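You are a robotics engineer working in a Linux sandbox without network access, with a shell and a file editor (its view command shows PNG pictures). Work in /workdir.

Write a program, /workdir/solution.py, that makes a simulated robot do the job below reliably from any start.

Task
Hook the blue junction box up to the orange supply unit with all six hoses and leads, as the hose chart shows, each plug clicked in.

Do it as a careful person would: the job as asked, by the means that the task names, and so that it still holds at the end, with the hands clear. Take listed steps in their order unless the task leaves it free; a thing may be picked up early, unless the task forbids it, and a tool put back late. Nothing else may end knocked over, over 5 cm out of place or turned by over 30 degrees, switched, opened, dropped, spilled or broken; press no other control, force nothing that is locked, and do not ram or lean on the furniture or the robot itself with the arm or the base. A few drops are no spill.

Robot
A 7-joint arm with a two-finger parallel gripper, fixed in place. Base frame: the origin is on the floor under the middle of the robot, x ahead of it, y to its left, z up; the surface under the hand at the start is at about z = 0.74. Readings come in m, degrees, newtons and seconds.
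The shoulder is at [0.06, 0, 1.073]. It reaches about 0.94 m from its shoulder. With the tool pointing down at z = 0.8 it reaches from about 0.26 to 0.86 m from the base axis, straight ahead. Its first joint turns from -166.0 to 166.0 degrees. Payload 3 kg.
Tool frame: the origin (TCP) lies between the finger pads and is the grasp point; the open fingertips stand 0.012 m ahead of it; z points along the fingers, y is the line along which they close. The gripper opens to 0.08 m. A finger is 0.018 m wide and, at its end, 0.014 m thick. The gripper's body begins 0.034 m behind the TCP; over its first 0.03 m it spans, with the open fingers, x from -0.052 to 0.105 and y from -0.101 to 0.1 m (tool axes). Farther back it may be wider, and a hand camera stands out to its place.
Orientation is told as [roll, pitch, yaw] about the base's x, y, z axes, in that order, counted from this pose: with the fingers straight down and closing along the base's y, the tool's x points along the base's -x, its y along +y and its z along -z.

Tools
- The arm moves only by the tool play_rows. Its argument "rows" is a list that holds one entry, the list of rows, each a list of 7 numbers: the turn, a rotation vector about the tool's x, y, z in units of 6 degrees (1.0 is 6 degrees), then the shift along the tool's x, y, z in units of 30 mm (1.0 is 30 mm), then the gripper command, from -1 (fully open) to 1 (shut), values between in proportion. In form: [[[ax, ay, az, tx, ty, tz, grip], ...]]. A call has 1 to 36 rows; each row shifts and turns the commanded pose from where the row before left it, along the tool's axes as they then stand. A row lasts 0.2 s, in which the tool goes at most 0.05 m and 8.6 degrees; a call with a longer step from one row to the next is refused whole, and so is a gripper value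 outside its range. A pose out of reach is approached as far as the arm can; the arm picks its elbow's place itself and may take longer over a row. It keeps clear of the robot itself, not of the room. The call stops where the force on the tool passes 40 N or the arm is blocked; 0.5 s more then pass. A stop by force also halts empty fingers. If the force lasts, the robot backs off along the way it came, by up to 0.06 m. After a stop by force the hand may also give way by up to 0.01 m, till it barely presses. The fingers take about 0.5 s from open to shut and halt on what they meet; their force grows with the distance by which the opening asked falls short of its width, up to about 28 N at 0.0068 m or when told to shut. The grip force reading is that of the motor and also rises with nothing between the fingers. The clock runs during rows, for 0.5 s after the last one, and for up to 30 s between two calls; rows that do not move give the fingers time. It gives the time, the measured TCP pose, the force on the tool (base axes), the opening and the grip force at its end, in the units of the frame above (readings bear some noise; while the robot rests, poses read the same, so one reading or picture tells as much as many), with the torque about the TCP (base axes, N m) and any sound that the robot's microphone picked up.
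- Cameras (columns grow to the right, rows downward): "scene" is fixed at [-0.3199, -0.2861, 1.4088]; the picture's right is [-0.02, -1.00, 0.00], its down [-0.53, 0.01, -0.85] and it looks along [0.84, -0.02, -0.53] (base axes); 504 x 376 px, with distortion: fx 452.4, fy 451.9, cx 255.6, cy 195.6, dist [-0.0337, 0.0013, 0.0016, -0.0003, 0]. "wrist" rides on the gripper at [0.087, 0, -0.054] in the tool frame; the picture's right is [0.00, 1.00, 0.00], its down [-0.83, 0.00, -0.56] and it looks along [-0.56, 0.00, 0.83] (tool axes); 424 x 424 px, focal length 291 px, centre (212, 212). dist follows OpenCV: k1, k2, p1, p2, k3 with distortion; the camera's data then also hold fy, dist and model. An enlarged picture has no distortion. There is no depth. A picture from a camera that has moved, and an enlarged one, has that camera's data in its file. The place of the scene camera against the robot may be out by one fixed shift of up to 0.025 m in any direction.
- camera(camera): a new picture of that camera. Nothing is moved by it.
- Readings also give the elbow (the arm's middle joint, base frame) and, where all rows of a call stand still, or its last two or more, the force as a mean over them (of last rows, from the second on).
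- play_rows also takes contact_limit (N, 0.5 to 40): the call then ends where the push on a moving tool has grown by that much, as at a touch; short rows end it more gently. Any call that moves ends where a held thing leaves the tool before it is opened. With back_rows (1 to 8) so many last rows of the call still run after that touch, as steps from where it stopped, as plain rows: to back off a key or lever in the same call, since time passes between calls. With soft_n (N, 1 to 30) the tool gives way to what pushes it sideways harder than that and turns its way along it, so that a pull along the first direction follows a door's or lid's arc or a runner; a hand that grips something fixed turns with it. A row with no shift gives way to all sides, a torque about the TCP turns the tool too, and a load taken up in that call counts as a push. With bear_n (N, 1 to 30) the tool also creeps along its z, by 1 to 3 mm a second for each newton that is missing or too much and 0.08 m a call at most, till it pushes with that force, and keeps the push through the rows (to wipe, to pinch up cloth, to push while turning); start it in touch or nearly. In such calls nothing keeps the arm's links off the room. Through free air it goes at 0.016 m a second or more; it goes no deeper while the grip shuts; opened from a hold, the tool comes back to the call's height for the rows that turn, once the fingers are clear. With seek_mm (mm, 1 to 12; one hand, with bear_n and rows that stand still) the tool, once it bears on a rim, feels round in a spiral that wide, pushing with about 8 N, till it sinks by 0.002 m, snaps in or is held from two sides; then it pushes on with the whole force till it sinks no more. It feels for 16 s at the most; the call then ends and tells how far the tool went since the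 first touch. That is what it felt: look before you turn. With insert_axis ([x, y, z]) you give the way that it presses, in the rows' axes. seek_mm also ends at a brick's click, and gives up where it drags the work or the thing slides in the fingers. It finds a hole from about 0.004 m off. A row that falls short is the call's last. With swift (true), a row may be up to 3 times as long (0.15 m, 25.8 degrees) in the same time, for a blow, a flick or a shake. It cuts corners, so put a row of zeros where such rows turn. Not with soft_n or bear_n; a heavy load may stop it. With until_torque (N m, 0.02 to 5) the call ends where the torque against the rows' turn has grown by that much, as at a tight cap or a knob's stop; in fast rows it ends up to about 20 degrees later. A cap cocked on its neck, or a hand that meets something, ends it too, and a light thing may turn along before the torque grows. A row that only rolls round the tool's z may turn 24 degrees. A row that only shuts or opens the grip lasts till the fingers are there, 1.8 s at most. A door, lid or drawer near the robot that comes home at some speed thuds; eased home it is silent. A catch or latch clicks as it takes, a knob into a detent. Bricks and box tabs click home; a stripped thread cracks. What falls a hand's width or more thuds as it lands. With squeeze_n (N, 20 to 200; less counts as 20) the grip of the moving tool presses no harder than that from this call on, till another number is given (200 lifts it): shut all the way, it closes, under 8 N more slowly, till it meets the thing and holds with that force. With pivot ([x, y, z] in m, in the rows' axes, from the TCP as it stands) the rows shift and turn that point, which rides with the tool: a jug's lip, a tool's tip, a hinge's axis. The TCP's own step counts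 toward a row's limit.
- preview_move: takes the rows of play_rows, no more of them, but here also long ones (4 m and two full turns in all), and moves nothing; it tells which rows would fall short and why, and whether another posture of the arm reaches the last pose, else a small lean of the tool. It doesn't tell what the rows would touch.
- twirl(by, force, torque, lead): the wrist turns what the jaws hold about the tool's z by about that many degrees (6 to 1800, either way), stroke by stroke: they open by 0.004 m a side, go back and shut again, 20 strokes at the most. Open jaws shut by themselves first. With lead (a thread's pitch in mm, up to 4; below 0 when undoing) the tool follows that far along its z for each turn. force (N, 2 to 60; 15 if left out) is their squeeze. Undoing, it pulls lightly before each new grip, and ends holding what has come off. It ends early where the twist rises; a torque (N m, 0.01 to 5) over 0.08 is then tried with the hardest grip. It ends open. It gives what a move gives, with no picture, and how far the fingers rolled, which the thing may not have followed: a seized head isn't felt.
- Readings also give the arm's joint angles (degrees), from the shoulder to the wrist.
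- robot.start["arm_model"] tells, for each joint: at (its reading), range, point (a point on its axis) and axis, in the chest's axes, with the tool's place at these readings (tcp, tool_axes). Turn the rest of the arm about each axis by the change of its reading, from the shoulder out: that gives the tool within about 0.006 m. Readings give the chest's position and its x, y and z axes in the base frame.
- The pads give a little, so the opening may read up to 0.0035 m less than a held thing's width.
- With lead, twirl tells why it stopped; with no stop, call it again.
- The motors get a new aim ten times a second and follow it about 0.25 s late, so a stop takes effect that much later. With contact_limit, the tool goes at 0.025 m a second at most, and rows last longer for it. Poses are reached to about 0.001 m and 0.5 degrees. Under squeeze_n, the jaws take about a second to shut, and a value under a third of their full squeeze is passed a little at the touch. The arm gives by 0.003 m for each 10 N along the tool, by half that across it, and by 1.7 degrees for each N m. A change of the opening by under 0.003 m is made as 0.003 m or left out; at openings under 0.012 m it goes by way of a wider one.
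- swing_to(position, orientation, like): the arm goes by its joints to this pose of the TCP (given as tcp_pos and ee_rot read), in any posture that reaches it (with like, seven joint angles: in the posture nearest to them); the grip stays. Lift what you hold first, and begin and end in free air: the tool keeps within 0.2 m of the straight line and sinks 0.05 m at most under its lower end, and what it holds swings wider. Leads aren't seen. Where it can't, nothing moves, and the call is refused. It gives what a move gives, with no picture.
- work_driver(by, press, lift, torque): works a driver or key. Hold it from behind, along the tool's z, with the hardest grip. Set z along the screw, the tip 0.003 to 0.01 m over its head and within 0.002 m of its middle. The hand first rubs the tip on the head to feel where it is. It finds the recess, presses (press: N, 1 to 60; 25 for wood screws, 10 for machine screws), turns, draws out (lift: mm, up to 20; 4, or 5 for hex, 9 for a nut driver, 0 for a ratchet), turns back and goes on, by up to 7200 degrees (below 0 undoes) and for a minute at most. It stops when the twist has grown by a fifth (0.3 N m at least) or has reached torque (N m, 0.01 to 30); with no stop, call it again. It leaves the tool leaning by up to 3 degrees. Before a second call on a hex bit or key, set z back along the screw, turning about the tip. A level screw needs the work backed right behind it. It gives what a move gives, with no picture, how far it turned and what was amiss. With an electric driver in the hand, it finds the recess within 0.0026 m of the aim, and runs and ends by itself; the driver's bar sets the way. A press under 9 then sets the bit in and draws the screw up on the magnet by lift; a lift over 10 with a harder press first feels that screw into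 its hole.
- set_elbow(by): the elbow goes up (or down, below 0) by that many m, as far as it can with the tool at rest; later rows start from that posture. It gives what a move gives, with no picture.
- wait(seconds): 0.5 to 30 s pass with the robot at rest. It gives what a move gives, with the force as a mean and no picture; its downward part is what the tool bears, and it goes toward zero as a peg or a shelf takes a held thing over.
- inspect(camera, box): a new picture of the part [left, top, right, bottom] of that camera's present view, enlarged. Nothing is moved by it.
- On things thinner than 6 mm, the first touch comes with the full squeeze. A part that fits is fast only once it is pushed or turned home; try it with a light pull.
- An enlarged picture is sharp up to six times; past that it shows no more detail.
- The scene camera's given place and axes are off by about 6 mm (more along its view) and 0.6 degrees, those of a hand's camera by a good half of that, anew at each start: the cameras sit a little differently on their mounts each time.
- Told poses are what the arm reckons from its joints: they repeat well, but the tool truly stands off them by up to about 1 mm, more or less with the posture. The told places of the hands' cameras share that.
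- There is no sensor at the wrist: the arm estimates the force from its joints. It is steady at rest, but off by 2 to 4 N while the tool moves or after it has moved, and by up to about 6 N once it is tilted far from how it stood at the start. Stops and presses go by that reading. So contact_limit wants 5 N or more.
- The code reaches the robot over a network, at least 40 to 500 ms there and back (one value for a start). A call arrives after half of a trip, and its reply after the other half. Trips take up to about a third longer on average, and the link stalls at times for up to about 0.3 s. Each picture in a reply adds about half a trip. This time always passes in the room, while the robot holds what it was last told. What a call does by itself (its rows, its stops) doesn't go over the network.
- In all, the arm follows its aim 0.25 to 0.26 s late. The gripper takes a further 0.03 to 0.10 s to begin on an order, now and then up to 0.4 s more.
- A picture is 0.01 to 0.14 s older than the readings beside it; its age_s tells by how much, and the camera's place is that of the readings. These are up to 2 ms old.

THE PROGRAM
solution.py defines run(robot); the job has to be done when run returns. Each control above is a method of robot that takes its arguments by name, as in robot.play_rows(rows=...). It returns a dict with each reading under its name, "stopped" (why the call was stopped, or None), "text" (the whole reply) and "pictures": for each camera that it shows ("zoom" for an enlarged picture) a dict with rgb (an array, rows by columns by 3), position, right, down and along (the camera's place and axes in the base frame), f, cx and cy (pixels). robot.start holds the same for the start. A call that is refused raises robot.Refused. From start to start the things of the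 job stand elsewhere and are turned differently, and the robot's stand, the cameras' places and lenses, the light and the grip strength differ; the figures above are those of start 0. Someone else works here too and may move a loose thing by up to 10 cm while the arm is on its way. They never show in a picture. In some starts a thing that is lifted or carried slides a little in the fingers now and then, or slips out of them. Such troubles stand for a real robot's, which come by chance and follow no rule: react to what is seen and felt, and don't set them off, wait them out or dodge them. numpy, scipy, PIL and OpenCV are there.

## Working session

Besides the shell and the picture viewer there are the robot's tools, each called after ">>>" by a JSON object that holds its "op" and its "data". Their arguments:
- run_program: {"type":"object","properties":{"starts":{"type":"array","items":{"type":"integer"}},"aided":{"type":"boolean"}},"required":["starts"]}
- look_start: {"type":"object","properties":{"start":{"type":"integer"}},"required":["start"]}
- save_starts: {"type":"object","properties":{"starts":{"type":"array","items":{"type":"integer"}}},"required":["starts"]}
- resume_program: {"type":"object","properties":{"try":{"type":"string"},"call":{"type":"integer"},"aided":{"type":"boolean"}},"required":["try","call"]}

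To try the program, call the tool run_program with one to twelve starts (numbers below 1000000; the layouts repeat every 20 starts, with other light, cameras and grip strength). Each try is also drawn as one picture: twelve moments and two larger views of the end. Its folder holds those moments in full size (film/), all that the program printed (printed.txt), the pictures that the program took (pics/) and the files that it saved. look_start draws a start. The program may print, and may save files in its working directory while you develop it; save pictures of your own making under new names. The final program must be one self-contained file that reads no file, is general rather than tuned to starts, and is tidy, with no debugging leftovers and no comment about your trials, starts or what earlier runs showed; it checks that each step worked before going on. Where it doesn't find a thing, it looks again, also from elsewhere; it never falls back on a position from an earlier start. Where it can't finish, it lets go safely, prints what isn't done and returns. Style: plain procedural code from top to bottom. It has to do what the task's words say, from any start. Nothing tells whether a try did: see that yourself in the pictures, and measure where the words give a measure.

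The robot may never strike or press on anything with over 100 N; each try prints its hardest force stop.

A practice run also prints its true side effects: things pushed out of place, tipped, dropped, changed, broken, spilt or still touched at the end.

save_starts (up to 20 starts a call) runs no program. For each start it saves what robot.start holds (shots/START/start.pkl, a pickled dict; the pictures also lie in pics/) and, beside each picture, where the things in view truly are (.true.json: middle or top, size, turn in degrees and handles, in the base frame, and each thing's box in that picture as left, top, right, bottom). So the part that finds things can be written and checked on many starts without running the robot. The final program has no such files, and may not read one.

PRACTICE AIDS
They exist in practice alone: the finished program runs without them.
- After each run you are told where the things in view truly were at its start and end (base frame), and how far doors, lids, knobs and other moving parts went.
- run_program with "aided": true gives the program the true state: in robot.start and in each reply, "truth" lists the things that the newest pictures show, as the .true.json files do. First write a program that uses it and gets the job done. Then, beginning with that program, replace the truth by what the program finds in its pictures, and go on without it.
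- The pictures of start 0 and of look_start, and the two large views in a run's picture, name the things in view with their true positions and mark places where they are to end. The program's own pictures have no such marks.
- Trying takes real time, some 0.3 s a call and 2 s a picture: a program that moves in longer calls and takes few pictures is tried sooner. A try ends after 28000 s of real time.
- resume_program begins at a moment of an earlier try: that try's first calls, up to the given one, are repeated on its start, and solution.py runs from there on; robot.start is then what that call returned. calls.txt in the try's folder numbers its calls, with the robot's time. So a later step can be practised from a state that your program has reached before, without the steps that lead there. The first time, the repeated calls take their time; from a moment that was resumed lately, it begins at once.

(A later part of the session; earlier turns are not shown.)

View /workdir/v/m.png

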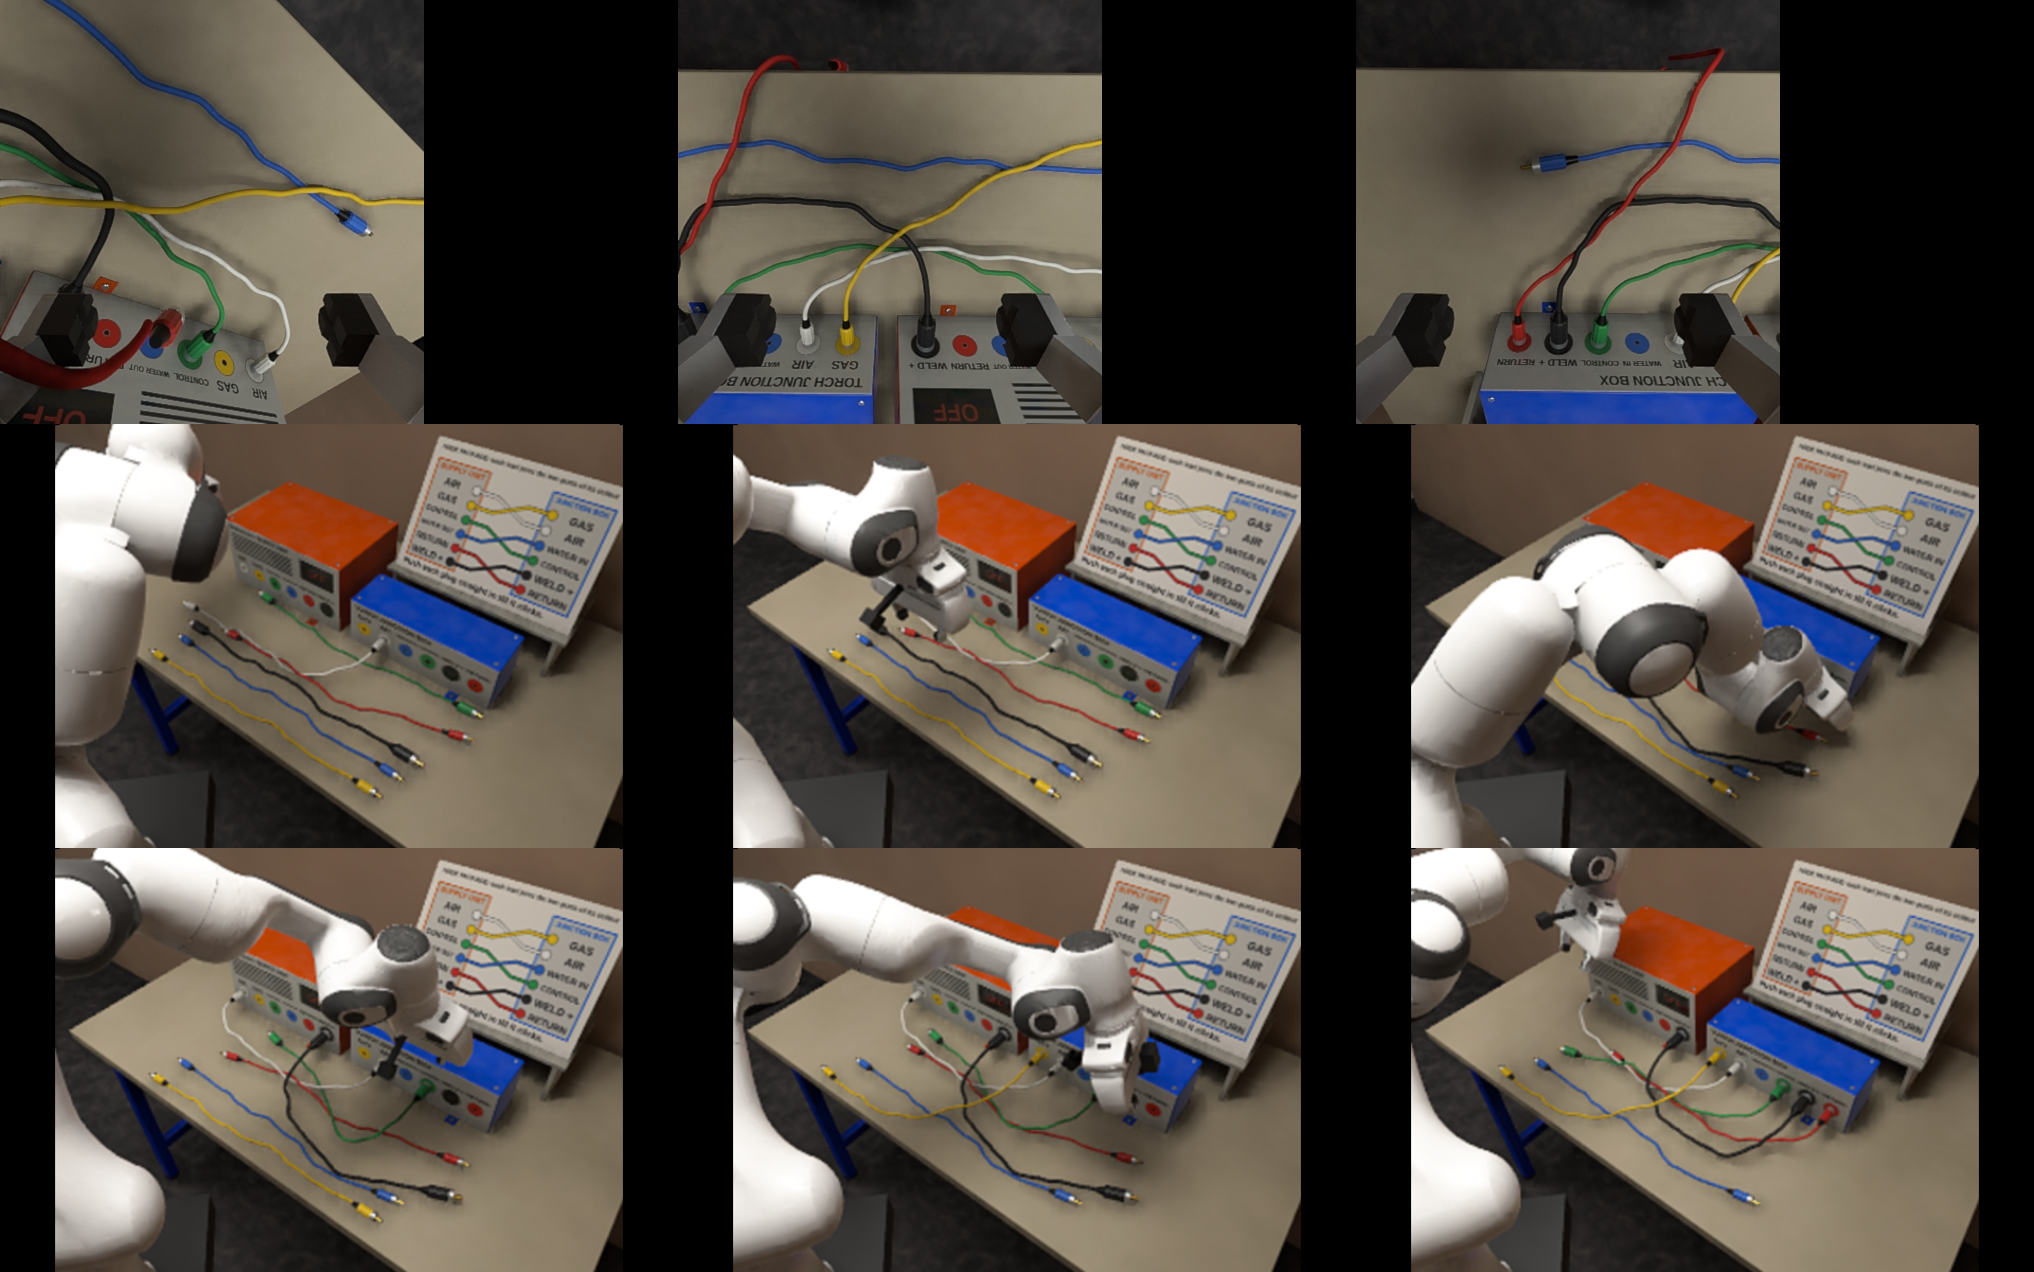

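```bash
cd /workdir && ls && wc -l p*.py && cat p1_base.py
```

```text
base.py
build.sh
c1.py
calls.py
devlib.py
dv.py
e1.py
e1s.sh
e2.py
geo.py
lib0.py
mont.py
nt.sh
old
p1_base.py
p2_see.py
p3_plan.py
p4_act.py
p9_dev.py
pics
pk.py
runs
shots
sol.py
solution.py
st1.py
st2.py
start0
sv.py
sv2.py
t1.py
tops.sh
v
z1.py
z2.py
z3.py
  413 p1_base.py
  261 p2_see.py
  245 p3_plan.py
  253 p4_act.py
   55 p9_dev.py
    8 pk.py
 1235 total
"""Connects the junction box to the supply unit with all six hoses.

Perception and planning use the bench frame: x points into the port panels,
y to their left, z up, and the origin lies on the table between the two boxes.
A plug's pose is (x, y, z, yaw, pitch) of the front of its collar; its pin
points along the yaw.
"""
import itertools
from collections import Counter

import cv2
import numpy as np
from scipy.optimize import least_squares, minimize
from scipy.spatial.distance import cdist
from scipy.spatial.transform import Rotation
from scipy.special import expit

# ---------------------------------------------------------------- the parts

COLOURS = ["green", "red", "white", "black", "blue", "yellow"]
BOXES = {
    "supply": dict(paint="orange", spans=((0, 0.24), (-0.182, 0.182), (0, 0.192)),
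                   ports=["white", "yellow", "green", "blue", "red", "black"]),
    "junction": dict(paint="blue", spans=((0, 0.12), (-0.182, 0.182), (0, 0.126)),
                     ports=["yellow", "white", "blue", "green", "black", "red"]),
}
FOOT = (-0.022, 0), (-0.112, -0.088), (0, 0.007)
TABLE_EDGE, TABLE_END = -0.343, 0.65
PORT_HEIGHT = 0.055
PORT_PITCH = 0.056
HOSE_LENGTH = 0.52
COLLAR = 0.0092
# Direction and strength of each colour in log chroma, taken against the table.
HUES = dict(green=(-158, 0.8), red=(0, 0.95), blue=(125, 0.9), yellow=(-85, 1.3))
# How much pin, collar, body, sleeve and hose show of a plug's own colour, and of black (white on a black plug).
LOOKS = dict(other=[(0, 0, 1, 0, 1), (0, 0, 0, 0.9, 0)],
             yellow=[(0.4, 0, 1, 0, 1), (0, 0, 0, 0.9, 0)],
             white=[(0.2, 0.6, 1, 0, 1), (0, 0, 0, 0.9, 0)],
             black=[(0.2, 0.2, 0.9, 1, 1), (0, 0.6, 0, 0, 0)])
# Sizes in m; `body` and `end` are measured back from the collar's front. The hand holds a
# plug `hold` behind the collar's front and `rise` over its axis, leaning back by `tilt` degrees.
SLIM = dict(radius=0.009, body=0.039, sleeve=0.0056, end=0.053, hose=0.003, disc=0.017, hold=0.035, rise=0.007, tilt=23)
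AIR, WATER = dict(SLIM, pin=0.014, pin_radius=0.0035), dict(SLIM, pin=0.015, pin_radius=0.0026)
PLUGS = dict(white=AIR, yellow=AIR, blue=WATER, red=WATER,
             green=dict(pin=0.012, pin_radius=0.0055, radius=0.011, body=0.043, sleeve=0.0077, end=0.057,
                        hose=0.003, disc=0.019, hold=0.0385, rise=0.005, tilt=20),
             black=dict(pin=0.017, pin_radius=0.0045, radius=0.0125, body=0.049, sleeve=0.009, end=0.063,
                        hose=0.004, disc=0.0205, hold=0.0435, rise=0.003, tilt=15))

# ---------------------------------------------------------------- the robot

UP = np.array([0.0, 0.0, 1.0])
TOOL_DOWN = np.diag([-1.0, 1.0, -1.0])
TABLE_LEVEL = 0.74
SHOULDER = np.array([0.06, 0.0, 1.073])
CAMERA_PLACE = np.array([0.087, 0.0, -0.054])
CAMERA_AXES = np.array([[0.0, -0.8264, -0.563], [1.0, 0.0, 0.0], [0.0, -0.563, 0.8264]])
TRAVEL_HEIGHT = 0.22
CARRY_HEIGHT = 0.105
PINCH_HEIGHT = 0.055
RAKE_BERTH = 0.0325
MAX_STEPS = 32

# Height maps of the table, and the margins by which they are grown.
CELL, MAP_CORNER, MAP_SHAPE = 0.002, np.array([-0.52, -0.76]), (340, 760)
MARGINS = (0.0, 0.002, 0.004, 0.008)


# ---------------------------------------------------------------- geometry

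def unit(v):
    return v / np.linalg.norm(v, axis=-1, keepdims=True)


def wrap(degrees):
    return (degrees + 180) % 360 - 180


def heading(yaw, pitch=0.0):
    yaw, pitch = np.broadcast_arrays(np.radians(yaw), np.radians(pitch))
    return np.stack([np.cos(yaw) * np.cos(pitch), np.sin(yaw) * np.cos(pitch), np.sin(pitch)], -1)


def yaw_of(v):
    return np.degrees(np.arctan2(v[..., 1], v[..., 0]))


def turn(axes, degrees):
    return Rotation.from_euler(axes, degrees, degrees=True).as_matrix()


def hand_axes(yaw, tilt):
    """Tool axes with the fingers leaning towards `yaw` by `tilt` and the camera trailing."""
    forward, left = heading(yaw, tilt), heading(np.add(yaw, 90))
    forward, left = np.broadcast_arrays(forward, left)
    return np.stack([-forward, left, np.cross(-forward, left)], -1)


def to_bench(state, points):
    return (points - state["origin"]) @ state["frame"]


def stretch(state, p, axes):
    """Least distance from the shoulder to the wrist for a tool pose; the arm spans 0.715 m."""
    arm = p - 0.207 * axes[..., 2] - to_bench(state, SHOULDER)
    along = np.sum(arm * axes[..., 2], -1)
    return np.hypot(along, np.sqrt(np.sum(arm * arm, -1) - along ** 2) - 0.088)


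def wrist_twist(state, p, yaw):
    """About what the last joint reads at a tool pose, measured from the middle of its range."""
    return wrap(yaw_of(p - to_bench(state, SHOULDER)) - yaw + 45)


def port_pose(state, name, colour):
    """The pose of a plug that is seated in a port."""
    x, y, yaw = state["boxes"][name]
    offset = (2.5 - BOXES[name]["ports"].index(colour)) * PORT_PITCH
    return np.append(np.array([x, y, PORT_HEIGHT]) + offset * heading(yaw + 90), [yaw, 0.0])


# ---------------------------------------------------------------- moving

def tool_pose(state):
    reply = state["reply"]
    return to_bench(state, np.array(reply["tcp_pos"])), state["frame"].T @ turn("xyz", reply["ee_rot"]) @ TOOL_DOWN


def poses_between(state, start, goal, step):
    """Evenly spaced poses; the hand turns whichever way its last joint allows."""
    (p0, r0), (p1, r1) = start, goal
    yaw0, yaw1 = yaw_of(r0[:, 1]) - 90, yaw_of(r1[:, 1]) - 90
    spin = wrap(yaw1 - yaw0)
    sweep = wrap(yaw_of(p1 - to_bench(state, SHOULDER)) - yaw_of(p0 - to_bench(state, SHOULDER)))
    if abs(spin) > 25 and abs(wrist_twist(state, p0, yaw0) + sweep - spin) > 180:
        spin -= 360 * np.sign(spin)
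    lean = Rotation.from_matrix((turn("z", spin) @ r0).T @ r1).as_rotvec()
    count = int(np.ceil(max(np.linalg.norm(p1 - p0) / step, (abs(spin) + np.degrees(np.linalg.norm(lean))) / 8, 1)))
    return [(p0 + (p1 - p0) * k, turn("z", spin * k) @ r0 @ Rotation.from_rotvec(lean * k).as_matrix())
            for k in np.arange(1, count + 1) / count]


def rows_through(poses, grip):
    return [[*(Rotation.from_matrix(r0.T @ r1).as_rotvec(degrees=True) / 6).tolist(),
             *(r0.T @ (p1 - p0) / 0.03).tolist(), float(grip)]
            for (p0, r0), (p1, r1) in zip(poses, poses[1:])]


def route(state, goals, step):
    poses = [state["aim"]]
    for goal in goals:
        poses += poses_between(state, poses[-1], goal, step)
    return poses


def play(state, rows, **options):
    state["reply"] = state["robot"].play_rows(rows=[rows], **options)
    state["heard"] += str(state["reply"].get("heard", ""))
    return state["reply"]["stopped"]


def move(state, *goals, step=0.045, rest=0, **options):
    """Goes through the goals in straight lines. False if the move was stopped or fell short."""
    poses = route(state, goals, step)
    poses += poses[-1:] * rest
    for first in range(0, len(poses) - 1, 36):
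        part = poses[first:first + 37]
        stopped = play(state, rows_through(part, state["grip"]), **options)
        p, axes = tool_pose(state)
        askew = Rotation.from_matrix(axes.T @ part[-1][1]).magnitude()
        if stopped or np.linalg.norm(p - part[-1][0]) > 0.012 or askew > np.radians(4):
            state["aim"] = p, axes
            return False
        state["aim"] = part[-1]
    return True


def travel(state, goal):
    """A move through free air with an empty hand; goes by the joints where the straight way is barred."""
    if move(state, goal, rest=2):
        return True
    p, axes = state["origin"] + state["frame"] @ goal[0], state["frame"] @ goal[1]
    try:
        state["reply"] = state["robot"].swing_to(
            position=p.tolist(), orientation=Rotation.from_matrix(axes @ TOOL_DOWN).as_euler("xyz", degrees=True).tolist())
    except state["robot"].Refused:
        return False
    state["aim"] = tool_pose(state)
    return move(state, goal, rest=2)


def set_grip(state, opening):
    """Sets the fingers' opening in m (0 grips) and returns the opening that they reach."""
    state["grip"] = float(np.clip(1 - opening / 0.04, -1, 1))
    play(state, [[0.0] * 6 + [state["grip"]]] * 2)
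    return state["reply"]["finger_gap"]


# ---------------------------------------------------------------- pictures

def as_view(state, picture, mount):
    """A picture with its camera's pose in the bench frame, corrected for the camera's mount."""
    u, _, vt = np.linalg.svd(np.column_stack([picture["right"], picture["down"], picture["along"]]))
    axes = state["frame"].T @ u @ vt
    return dict(rgb=np.asarray(picture["rgb"], np.uint8),
                pos=to_bench(state, np.array(picture["position"])) + axes @ mount[:3],
                axes=axes @ Rotation.from_rotvec(mount[3:]).as_matrix(),
                f=np.array([picture["f"], picture.get("fy", picture["f"])]),
                centre=np.array([picture["cx"], picture["cy"]]) - 0.5)


def project(view, points):
    local = (points - view["pos"]) @ view["axes"]
    return local[..., :2] / np.maximum(local[..., 2:], 1e-3) * view["f"] + view["centre"]


def rays(view, pixels):
    xy = (pixels - view["centre"]) / view["f"]
    return np.concatenate([xy, np.ones_like(xy[..., :1])], -1) @ view["axes"].T


def at_height(view, pixels, z):
    d = rays(view, pixels)
    return view["pos"] + d * (z - view["pos"][2]) / np.minimum(d[..., 2:], -1e-3)


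def sample(image, pixels):
    """Interpolated image values; zero outside the image."""
    flat = np.asarray(pixels, np.float32).reshape(-1, pixels.shape[-2], 2)
    return cv2.remap(image, flat, None, cv2.INTER_LINEAR).reshape(pixels.shape[:-1] + image.shape[2:])


def look_pose(state, eye, target, yaw=0.0):
    """A tool pose that points the hand camera at the target, from `eye` or as near to it as the arm gets."""
    inward = to_bench(state, SHOULDER) - eye
    side = np.sign(np.cross(heading(yaw), inward)[2])
    for back, swing in itertools.product(np.arange(0, 0.6, 0.02), (0, 15, 30, 45)):
        place = eye + back * unit(inward * [1, 1, 0])
        along = unit(target - place)
        right = heading(yaw + side * swing + 90)
        right = unit(right - along * (right @ along))
        axes = Rotation.from_matrix(np.column_stack([right, np.cross(along, right), along]) @ CAMERA_AXES.T).as_matrix()
        if stretch(state, place - axes @ CAMERA_PLACE, axes) < 0.69:
            break
    return place - axes @ CAMERA_PLACE, axes


def picture_from(state, pose):
    travel(state, pose)
    return state["robot"].camera(camera="wrist")["pictures"]["wrist"]


# ---------------------------------------------------------------- finding the boxes

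def paint_masks(rgb):
    hsv = cv2.cvtColor(cv2.GaussianBlur(rgb, (0, 0), 0.7), cv2.COLOR_RGB2HSV_FULL).astype(float)
    hue, saturation, lit = hsv[..., 0] * 360 / 256, hsv[..., 1] / 255, hsv[..., 2] > 30
    ranges = dict(red=(-3, 12, 0.6), orange=(17.5, 8.5, 0.75), yellow=(47, 12, 0.65),
                  green=(130, 35, 0.4), blue=(225, 25, 0.4))
    return {name: lit & (abs(wrap(hue - middle)) < spread) & (saturation > least)
            for name, (middle, spread, least) in ranges.items()}


def blobs(mask, least):
    count, labels, stats, _ = cv2.connectedComponentsWithStats(mask.astype(np.uint8), connectivity=4)
    return [np.argwhere(labels == i)[:, ::-1] for i in range(1, count) if stats[i, cv2.CC_STAT_AREA] >= least]


def rough_bench(view):
    """Origin and yaw of the bench frame from the two painted lids, or None."""
    masks, lids = paint_masks(view["rgb"]), []
    for box in BOXES.values():
        solid = cv2.morphologyEx(masks[box["paint"]].astype(np.uint8), cv2.MORPH_OPEN, np.ones((7, 7), np.uint8))
        found = [at_height(view, blob, box["spans"][2][1]) for blob in blobs(solid, 300)]
        found = [points for points in found if np.linalg.norm(points.mean(0)) < 1.3
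                 and all(0.2 < np.linalg.norm(points.mean(0) - lid) < 0.55 for lid in lids)]
        if not found:
            return None
        points = max(found, key=len)
        lids.append(np.average(points, 0, np.linalg.norm(points - view["pos"], axis=1) ** 3))
    yaw = yaw_of(lids[0] - lids[1]) - 82
    return ((lids[0] + lids[1]) / 2 - 0.085 * heading(yaw)) * [1, 1, 0], yaw


def match_ports(view, name):
    """A box's (x, y, yaw) from the order of its coloured discs in one picture, or None."""
    masks, order, spots = paint_masks(view["rgb"]), BOXES[name]["ports"], []
    for colour in ("yellow", "green", "blue", "red"):
        for blob in blobs(masks[colour], 25):
            place = at_height(view, blob.mean(0), PORT_HEIGHT)
            scale = (place - view["pos"]) @ view["axes"][:, 2] / view["f"][0]
            narrow, wide = np.sqrt(abs(np.linalg.eigvalsh(np.cov(blob.T)))) * scale
            if narrow > 0.003 and 0.006 < wide < 0.014:
                spots.append((2.5 - order.index(colour), place))
    best, box = (3, -np.inf), None
    for (k1, p1), (k2, p2) in itertools.permutations(spots, 2):
        if k1 > k2 and abs(np.linalg.norm(p1 - p2) / ((k1 - k2) * PORT_PITCH) - 1) < 0.12:
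            left = unit(p1 - p2)
            middle = (p1 + p2 - (k1 + k2) * PORT_PITCH * left) / 2
            misses = np.array([np.linalg.norm(middle + k * PORT_PITCH * left - p) for k, p in spots])
            merit = (np.sum(misses < 0.01), -np.sum(misses[misses < 0.01]))
            if merit > best and (middle - view["pos"]) @ np.cross(left, UP) > 0:
                best, box = merit, np.append(middle[:2], yaw_of(left) - 90)
    return box


def disc_centre(view, port, radius):
    """The pixel of a port's middle, from a circle fitted to the rim of its disc; None unless it shows whole."""
    place, left = port[:3], heading(port[3] + 90)
    angles = np.linspace(0, 2 * np.pi, 60, endpoint=False)
    basis = np.column_stack([np.cos(angles), np.sin(angles), np.ones(60)])
    spokes = basis[:, :2] @ np.array([left, UP])
    for span in (0.007, 0.003, 0.003):
        radii, pace = np.linspace(radius - span, radius + span, 41, retstep=True)
        pixels = project(view, place + spokes[:, None] * radii[:, None])
        if pixels.min() < 1 or pixels.max() > len(view["rgb"]) - 2:
            return None
        strip = cv2.GaussianBlur(sample(view["rgb"].astype(np.float32), pixels), (0, 0), 1.5, sigmaY=0.01)
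        edge = cv2.GaussianBlur(np.linalg.norm(np.gradient(strip, axis=1), axis=2), (0, 0), 0.0006 / pace, sigmaY=0.01)
        peak = np.clip(edge.argmax(1), 1, 39)
        a, b, c = (edge[np.arange(60), peak + i] for i in (-1, 0, 1))
        found = radii[peak] + np.clip((a - c) / (2 * (a - 2 * b + c) - 1e-9), -1, 1) * pace
        weight = np.ones(60)
        for _ in range(8):
            circle = np.linalg.lstsq(basis * weight[:, None], found * weight, rcond=None)[0]
            miss = abs(found - basis @ circle)
            weight = 1 / (1 + (miss / max(0.0003, 1.5 * np.median(miss))) ** 2)
        place = place + circle[0] * left + circle[1] * UP
    return project(view, place) if np.mean(miss < 0.0007) > 0.8 and abs(circle[2] / radius - 1) < 0.12 else None


def shift_frame(state, origin, yaw):
    """Moves the bench frame to a place and yaw that are given in the present one."""
    p, axes = state["aim"]
    state["aim"] = (p - origin) @ turn("z", yaw), turn("z", -yaw) @ axes
    state["origin"] = state["origin"] + state["frame"] @ origin
    state["frame"] = state["frame"] @ turn("z", yaw)
    state["boxes"] = {name: np.append(((np.append(box[:2], 0) - origin) @ turn("z", yaw))[:2], box[2] - yaw)
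                      for name, box in state["boxes"].items()}


def fit_ports(state, pictures):
    """Fits the boxes, the table's level and the camera's mount to the ports in all pictures."""
    def apply(x):
        return dict(state, boxes=dict(zip(BOXES, x[7:].reshape(2, 3))), origin=state["origin"] + x[6] * UP)

    def misses(x):
        trial = apply(x)
        views = [as_view(trial, picture, x[:6]) for picture in pictures]
        errors = [project(views[k], port_pose(trial, name, colour)[:3]) - pixel for k, name, colour, pixel in seen]
        return np.concatenate(errors + [0.3 * x[:7] / [0.004, 0.004, 0.005, 0.006, 0.006, 0.006, 0.004]])

    for _ in range(2):
        seen = [(k, name, colour, disc_centre(as_view(state, picture, state["mount"]),
                                              port_pose(state, name, colour), PLUGS[colour]["disc"]))
                for k, picture in enumerate(pictures) for name in BOXES for colour in COLOURS]
        seen = [sight for sight in seen if sight[3] is not None]
        if min(sum(sight[1] == name for sight in seen) for name in BOXES) < 4:
            return False
        guess = np.concatenate([state["mount"], [0], *state["boxes"].values()])
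        x = least_squares(misses, guess, loss="cauchy", f_scale=0.6, x_scale="jac").x
        state["mount"], state["boxes"] = x[:6], apply(x)["boxes"]
        middle = np.mean(list(state["boxes"].values()), 0)
        shift_frame(state, np.append(middle[:2], x[6]), middle[2])
    return np.median(abs(misses(np.concatenate([state["mount"], [0], *state["boxes"].values()])))) < 0.6


def find_boxes(state):
    """Finds both boxes, sets the bench frame and calibrates the hand camera on the ports."""
    no_mount = np.zeros(6)
    rough = rough_bench(as_view(state, state["robot"].start["pictures"]["scene"], no_mount))
    sweep = [(0.7 * heading(yaw), yaw) for yaw in (0, 40, -40, 80, -80)]
    pictures, found = [], {}
    for origin, yaw in ([rough] if rough else []) + sweep:
        for side in (0.17, -0.17):
            target = origin + side * heading(yaw + 90)
            eye = target - 0.33 * heading(yaw) + 0.36 * UP
            pictures.append(picture_from(state, look_pose(state, eye, target - 0.08 * heading(yaw), yaw)))
            for name in BOXES:
                box = match_ports(as_view(state, pictures[-1], no_mount), name)
                if box is not None:
                    found.setdefault(name, box)
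        if len(found) == len(BOXES):
            break
    else:
        return False
    state["boxes"] = {name: found[name] for name in BOXES}
    middle = np.mean(list(found.values()), 0)
    shift_frame(state, np.append(middle[:2], 0), middle[2])
    for height in (0.15, 0.19):
        for y, yaw, tilt in ((-0.30, 40, 8), (-0.19, 0, 20), (-0.07, -40, 8), (0.07, 40, 8), (0.19, 0, 20), (0.28, -35, 8)):
            pictures.append(picture_from(state, (np.array([-0.17, y, height]), hand_axes(yaw, tilt))))
        if fit_ports(state, pictures):
            return True
    return False


def new_state(robot):
    state = dict(robot=robot, reply=robot.start, origin=TABLE_LEVEL * UP, frame=np.eye(3), mount=np.zeros(6),
                 boxes={}, grip=-1.0, heard="", seated=set(), balked=set(), tries=Counter(), dice=np.random.default_rng(0))
    state["aim"] = tool_pose(state)
    return state


def survey_pictures(state, columns=(0.27, 0.0, -0.27)):
    """Pictures of the table from two rows of places above it."""
    stations = [([-0.15, y, 0.34], [-0.12, y, 0]) for y in columns]
    stations += [([-0.37, y, 0.32], [-0.19, y, 0]) for y in columns[::-1]]
    poses = [look_pose(state, np.array(eye), np.array(target)) for eye, target in stations]
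    p, axes = state["aim"]
    if np.linalg.norm(poses[-1][0] - p) < np.linalg.norm(poses[0][0] - p):
        poses.reverse()
    return [picture_from(state, pose) for pose in poses]
```

```bash
cd /workdir && cat p2_see.py
```

```text
# ---------------------------------------------------------------- seeing hoses and plugs

def ramp(value, low, high):
    return np.clip((value - low) / (high - low), 0, 1).astype(np.float32)


def on_table(points, margin=0.0):
    return (points[..., 0] > TABLE_EDGE + margin) & (abs(points[..., 1]) < TABLE_END - margin)


def corners(*spans):
    return np.array(list(itertools.product(*spans)), float)


def disc(radius):
    across = np.arange(-int(radius), int(radius) + 1)
    return (np.hypot(across, across[:, None]) <= radius).astype(np.uint8)


def box_part(state, name, *spans):
    x, y, yaw = state["boxes"][name]
    return corners(*spans) @ turn("z", yaw).T + [x, y, 0]


def hidden_pixels(state, view):
    """Where a picture shows the boxes or the open fingers."""
    hand = dict(view, pos=CAMERA_PLACE + CAMERA_AXES @ state["mount"][:3],
                axes=CAMERA_AXES @ Rotation.from_rotvec(state["mount"][3:]).as_matrix())
    outlines = [project(hand, corners((-0.013, 0.012), (side * 0.037, side * 0.07), (-0.04, 0.015))) for side in (-1, 1)]
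    outlines += [project(view, box_part(state, name, *box["spans"])) for name, box in BOXES.items()]
    hidden = np.zeros(view["rgb"].shape[:2], np.uint8)
    for outline in outlines:
        cv2.fillConvexPoly(hidden, cv2.convexHull(outline.clip(-1e5, 1e5).astype(np.int32)), 1)
    return hidden > 0


def with_classes(state, picture):
    """A view that tells for each pixel how much it looks like each hose, and whether it is in the clear."""
    def smooth(weight, reach):
        total, share = (cv2.GaussianBlur(layer, (0, 0), reach * scale) for layer in (rgb * weight[..., None], weight))
        return (total + 1e-4 * typical) / (share[..., None] + 1e-4)

    def against(background):
        ratio = np.log(rgb + 6) - np.log(background + 6)
        return ratio[..., 0] - ratio[..., 1], ratio[..., 2] - ratio[..., 1], ratio.mean(-1)

    view = as_view(state, picture, state["mount"])
    scale = view["f"][0] / np.clip(view["pos"][2] * 1.15, 0.2, 0.5)
    rgb = cv2.GaussianBlur(view["rgb"].astype(np.float32), (0, 0), 0.7)
    ground = at_height(view, np.indices(rgb.shape[1::-1]).T.astype(float), 0.0)
    clear = ~hidden_pixels(state, view) & (ground[..., 0] < 0.08)
    bare = (clear & on_table(ground, 0.006)).astype(np.float32)
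    typical = np.median(rgb[bare > 0] if bare.any() else rgb[0], 0)
    filled = np.where(bare[..., None] > 0, rgb, smooth(bare, 0.015)).astype(np.uint8)
    red, blue, light = against(cv2.medianBlur(filled, int(0.05 * scale) * 2 + 1).astype(np.float32))
    plain = (cv2.GaussianBlur(np.hypot(red, blue), (0, 0), 1.0) < 0.08) & (abs(light + 0.05) < 0.25)
    red, blue, light = against(smooth(bare * plain, 0.013))
    strength, hue, cool = np.hypot(red, blue), np.degrees(np.arctan2(blue, red)), blue - red / 2
    layers = {colour: ramp(strength, 0.15 * full, 0.75 * full) * ramp(abs(wrap(hue - middle)), 32, 20)
              * np.maximum(bare, ramp(light, -0.9, -0.7)) for colour, (middle, full) in HUES.items()}
    black = ramp(light, -0.45, -0.95) * ramp(strength, 0.45, 0.3) * bare
    closed = cv2.morphologyEx(black, cv2.MORPH_CLOSE, disc(0.007 * scale))
    layers["black"] = np.maximum(black, closed * ramp(cool, 0.03, 0.09) * ramp(strength, 0.45, 0.3) * ramp(light, 0.2, 0))
    layers["white"] = (ramp(0.5 * light + 1.5 * cool, 0.05, 0.28) * ramp(strength, 0.36, 0.26) * ramp(light, -0.35, -0.1)
                       * ramp(cv2.dilate(layers["blue"], disc(2)), 0.8, 0.4) * (1 - layers["black"]) * bare)
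    view["classes"] = {colour: layers[colour] * clear for colour in COLOURS}
    view["clear"] = clear.astype(np.float32)
    return view


def hose_points(state, views, colour):
    """Points along the middle of all that has this colour, as rows of x, y, z and half width."""
    heights = np.arange(0.004, 0.09, 0.002)
    votes = []
    for view in views:
        other = np.max([layer for name, layer in view["classes"].items() if name != colour], 0)
        votes.append(cv2.GaussianBlur(view["classes"][colour] - 0.35 * view["clear"] * (1 - other), (0, 0), 2.2))
    found = [np.zeros((0, 4))]
    for k, view in enumerate(views):
        inset = cv2.distanceTransform((view["classes"][colour] > 0.45).astype(np.uint8), cv2.DIST_L2, 5)
        crest = cv2.GaussianBlur(inset, (0, 0), 1.0)
        ridge = (crest >= cv2.dilate(crest, np.ones((1, 5)))) | (crest >= cv2.dilate(crest, np.ones((5, 1))))
        pixels = np.argwhere(ridge & (inset > 1.5) & (crest > 0.8 * cv2.dilate(crest, np.ones((5, 5)))))[::2, ::-1]
        if len(pixels):
            lines = np.stack([at_height(view, pixels, z) for z in heights], 1)
            agreement = sum(sample(votes[j], project(other, lines)) for j, other in enumerate(views) if j != k)
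            near = np.exp(-cdist(pixels, pixels, "sqeuclidean") / 50)
            agreement = near @ agreement / near.sum(1)[:, None]
            best = np.arange(len(pixels)), (agreement - 4 * heights).argmax(1)
            scale = (lines[best] - view["pos"]) @ view["axes"][:, 2] / view["f"][0]
            width = (inset[pixels[:, 1], pixels[:, 0]] - 0.3) * scale
            confirmed = agreement[best] > np.where(lines[best][:, 2] > 0.014, 0.2, -0.1)
            found.append(np.column_stack([lines[best], width])[confirmed])
    points = np.concatenate(found)
    keep = on_table(points, -0.04) & (points[:, 3] > (0.0025 if colour == "black" else 0.002))
    if colour == "blue":
        keep &= abs(points[:, :2] - box_part(state, "junction", *FOOT).mean(0)[:2]).max(1) > 0.014
    points = points[keep]
    return points[np.sum(cdist(points[:, :3], points[:, :3]) < 0.008, 1) >= 4]


def plug_point(pose, back):
    """Points on a plug's axis, `back` behind the front of its collar."""
    return pose[:3] - np.multiply.outer(back, heading(pose[3], pose[4]))


def plug_pixels(views, colour, pose, margin):
    """The rays through the pixels round a plug, with what these pixels show."""
    size, parts = PLUGS[colour], []
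    ends = plug_point(pose, np.array([-size["pin"] + size["radius"], size["end"] - 0.004]))
    for view in views:
        depth = (ends.mean(0) - view["pos"]) @ view["axes"][:, 2]
        mask = np.zeros(view["clear"].shape, np.uint8)
        if depth > 0.04:
            width = 2 * (size["radius"] + margin) * view["f"][0] / depth
            cv2.line(mask, *map(tuple, project(view, ends).clip(-1e4, 1e4).astype(int).tolist()), 1, int(width))
        rows, columns = np.nonzero(mask * view["clear"])
        keep = (rows + columns) % 2 == 0
        rows, columns = rows[keep], columns[keep]
        layers = [view["classes"][name][rows, columns] for name in (colour, "white" if colour == "black" else "black")]
        others = np.max([view["classes"][name][rows, columns] * (name != colour) for name in HUES], 0)
        parts.append(np.column_stack([np.tile(view["pos"], (len(rows), 1)), unit(rays(view, np.column_stack([columns, rows]))),
                                      np.full(len(rows), 0.6 * depth / view["f"][0]), *layers, 1 - 0.7 * others]))
    return np.concatenate(parts).T.astype(np.float32)


def draw_plug(colour, pose, pixels):
    """What the pixels would show of a plug at this pose: its own colour, and that of its contrasting part."""
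    size, axis = PLUGS[colour], heading(pose[3], pose[4]).astype(np.float32)
    start, way, blur = pixels[:3] - pose[:3, None].astype(np.float32), pixels[3:6], pixels[6]
    start_along, way_along = axis @ start, axis @ way
    slant = np.maximum(1 - way_along ** 2, 1e-4)
    meet = (start_along * way_along - np.sum(start * way, 0)) / slant
    back = -(start_along + meet * way_along)
    off = np.sqrt(np.maximum(np.sum((start + meet * way) ** 2, 0) - back ** 2, 0))
    slant = np.sqrt(slant)
    stops = [-size["pin"], 0, COLLAR, size["body"], size["end"], 1]
    radii = [size["pin_radius"], size["radius"], size["radius"], (size["sleeve"] + size["hose"]) / 2 + 0.0005, size["hose"]]
    covers = []
    for first, last, radius in zip(stops, stops[1:], radii):
        chord = np.sqrt(np.maximum(radius ** 2 - off ** 2, 0)) * abs(way_along)
        covers.append(expit((radius - off) / blur) * (expit(((back - first) * slant + chord) / blur)
                                                      - expit(((back - last) * slant - chord) / blur)))
    looks = np.array(LOOKS.get(colour, LOOKS["other"]), np.float32).T[..., None]
    from_behind, from_ahead = np.zeros((2, 2, len(off)), np.float32)
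    for k in range(5):
        from_behind += covers[k] * (looks[k] - from_behind)
        from_ahead += covers[4 - k] * (looks[4 - k] - from_ahead)
    return np.where(way_along > 0, from_behind, from_ahead)


def plug_match(colour, pose, pixels):
    """From 0 to about 1: how well the pixels show a plug at this pose."""
    drawn, seen, weight = draw_plug(colour, pose, pixels), pixels[7:9], pixels[9] ** 2
    shape = 1 - np.sum(weight * (drawn[0] - seen[0]) ** 2) / (np.sum(weight * drawn[0] ** 2) + 10)
    return (shape - 10 / (np.sum(weight * drawn[0] ** 2) + 10)) * 0.8 + 0.2 * np.sum(drawn[1] * seen[1]) / (np.sum(drawn[1] ** 2) + 5)


def fit_plug(views, colour, pose, trust=0.3):
    """Fits a plug's pose to the pictures. `trust` weighs the height and pitch that it starts from."""
    def posed(x):
        return np.append(x[:3] + 0.03 * heading(x[3], x[4]), x[3:])

    def misses(x):
        errors = (draw_plug(colour, posed(x), pixels) - pixels[7:9]) * pixels[9] * [[1], [0.5]]
        return np.append(errors, trust * (x - guess)[[2, 4]] / [0.001, 3])

    x = guess = np.append(plug_point(pose, 0.03), pose[3:])
    steps = np.diag([0.0003, 0.0003, 0.0003, 1, 1])
    for margin in (0.008, 0.004):
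        pixels = plug_pixels(views, colour, posed(x), margin)
        for _ in range(5):
            errors = misses(x)
            slopes = np.column_stack([misses(x + step) - errors for step in steps])
            change = np.linalg.solve(slopes.T @ slopes + 1e-3 * np.eye(5), -slopes.T @ errors)
            x = x + steps @ change / max(1, abs(change).max() / 10)
            if abs(change).max() < 0.3:
                break
    return posed(x), plug_match(colour, posed(x), pixels)


def find_plugs(views, colour, points):
    """The poses of the plugs of this colour that lie about, the best match first."""
    size = PLUGS[colour]
    thick = points[(points[:, 3] > 0.68 * size["radius"]) & (points[:, 2] < 0.048)]
    plugs = []
    for _ in range(5):
        if len(thick) < 2:
            break
        near = cdist(thick[:, :3], thick[:, :3]) < 0.014
        middle = np.median(thick[near[(near @ thick[:, 3]).argmax()], :3], 0)
        thick = thick[np.linalg.norm(thick[:, :2] - middle[:2], axis=1) > 0.022]
        guesses = [np.append(middle + (size["body"] + COLLAR) / 2 * heading(yaw), [yaw, 0]) for yaw in range(0, 360, 15)]
        pixels = plug_pixels(views, colour, guesses[0], 0.035)[:, ::3]
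        pose, match = fit_plug(views, colour, max(guesses, key=lambda guess: plug_match(colour, guess, pixels)))
        if all(np.linalg.norm(plug_point(pose, 0.025) - plug_point(other, 0.025)) > 0.015 for _, other in plugs):
            plugs.append((match, pose))
    return sorted(plugs, key=lambda plug: -plug[0])


def plug_edges(colour, pose, eye):
    """Points on the edges that a plug shows from `eye`, and the direction across each edge."""
    size, axis = PLUGS[colour], heading(pose[3], pose[4])
    side = unit(np.cross(axis, eye - plug_point(pose, 0.025)))
    neck = size["hose"] + 0.0007
    flanks = np.concatenate([np.linspace((0.002 - size["pin"], size["pin_radius"]), (-0.003, size["pin_radius"]), 6),
                             np.linspace((COLLAR, size["radius"]), (size["body"] - 0.003, size["radius"]), 12),
                             np.linspace((size["body"], size["sleeve"]), (size["end"], neck), 8)[2:]])
    points = [plug_point(pose, flanks[:, 0]) + sign * flanks[:, 1:] * side for sign in (-1, 1)]
    for back, radius, count in ((COLLAR, size["radius"], 10), (size["body"], size["sleeve"], 6), (size["end"], neck, 4)):
        angles = np.linspace(-0.9, 0.9, count)[:, None]
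        points.append(plug_point(pose, back) + radius * (np.cos(angles) * np.cross(side, axis) + np.sin(angles) * side))
    return np.concatenate(points), np.repeat([side, axis], [2 * len(flanks), 20], 0)


def sharpened(view, pose, blur):
    """A view whose picture is evened out in contrast and smoothed by `blur` m at the plug."""
    scale = view["f"][0] / np.linalg.norm(pose[:3] - view["pos"])
    return dict(view, rgb=cv2.GaussianBlur(np.sqrt(view["rgb"].astype(np.float32) + 4), (0, 0), blur * scale), blur=blur)


def edge_match(views, colour, pose):
    """From 0 to 1: how much of a plug's outline at this pose lies on edges in the sharpened views."""
    shares = []
    for view in views:
        points, across = plug_edges(colour, pose, view["pos"])
        one, other = sample(view["rgb"], project(view, points + np.multiply.outer([-view["blur"], view["blur"]], across)))
        step = np.linalg.norm(one - other, axis=1) * (one[:, 0] * other[:, 0] > 0)
        shares.append(np.mean(step / (step + 1.5)))
    return np.mean(shares)


def refine_plug(views, colour, pose):
    """Fits a plug's pose to the edges in enlarged views, from coarse to fine."""
    def posed(x):
        return np.append(x[:3] + 0.025 * heading(x[3], x[4]), x[3:])

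    x = np.append(plug_point(pose, 0.025), pose[3:])
    for blur in (0.0012, 0.0006, 0.0003):
        sharp = [sharpened(view, pose, blur) for view in views]
        steps = np.array([1, 1, 1.5, 2000, 3000]) * blur
        x = x + steps * minimize(lambda change: -edge_match(sharp, colour, posed(x + steps * change)), np.zeros(5), method="Nelder-Mead",
                                 options=dict(initial_simplex=np.vstack([np.zeros(5), 1.5 * np.eye(5)]), xatol=0.15, fatol=1)).x
    return posed(x), edge_match(sharp, colour, posed(x))


def trace_hose(points, colour, pose):
    """A plug's axis and the hose behind it, as points 0.01 m apart, as far as it can be followed."""
    path, way, lost = list(plug_point(pose, np.arange(0, PLUGS[colour]["end"], 0.01))), -heading(pose[3]), 0
    while len(path) < 58 and lost < 6:
        offsets = points[:, :3] - path[-1]
        along, across = offsets @ way, offsets @ np.cross(UP, way)
        weight = np.exp(-((along - 0.012) / 0.007) ** 2 - (across / (0.003 + 0.003 * lost + 0.3 * abs(along))) ** 2
                        - (offsets[:, 2] / 0.015) ** 2)
        lost = lost + 1 if weight.sum() < 0.7 else 0
        step = way if lost else unit(weight @ offsets)
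        path.append(path[-1] + 0.01 * step)
        way = unit((way + 2 * step) * [1, 1, 0])
    return np.array(path[:len(path) - lost])
```

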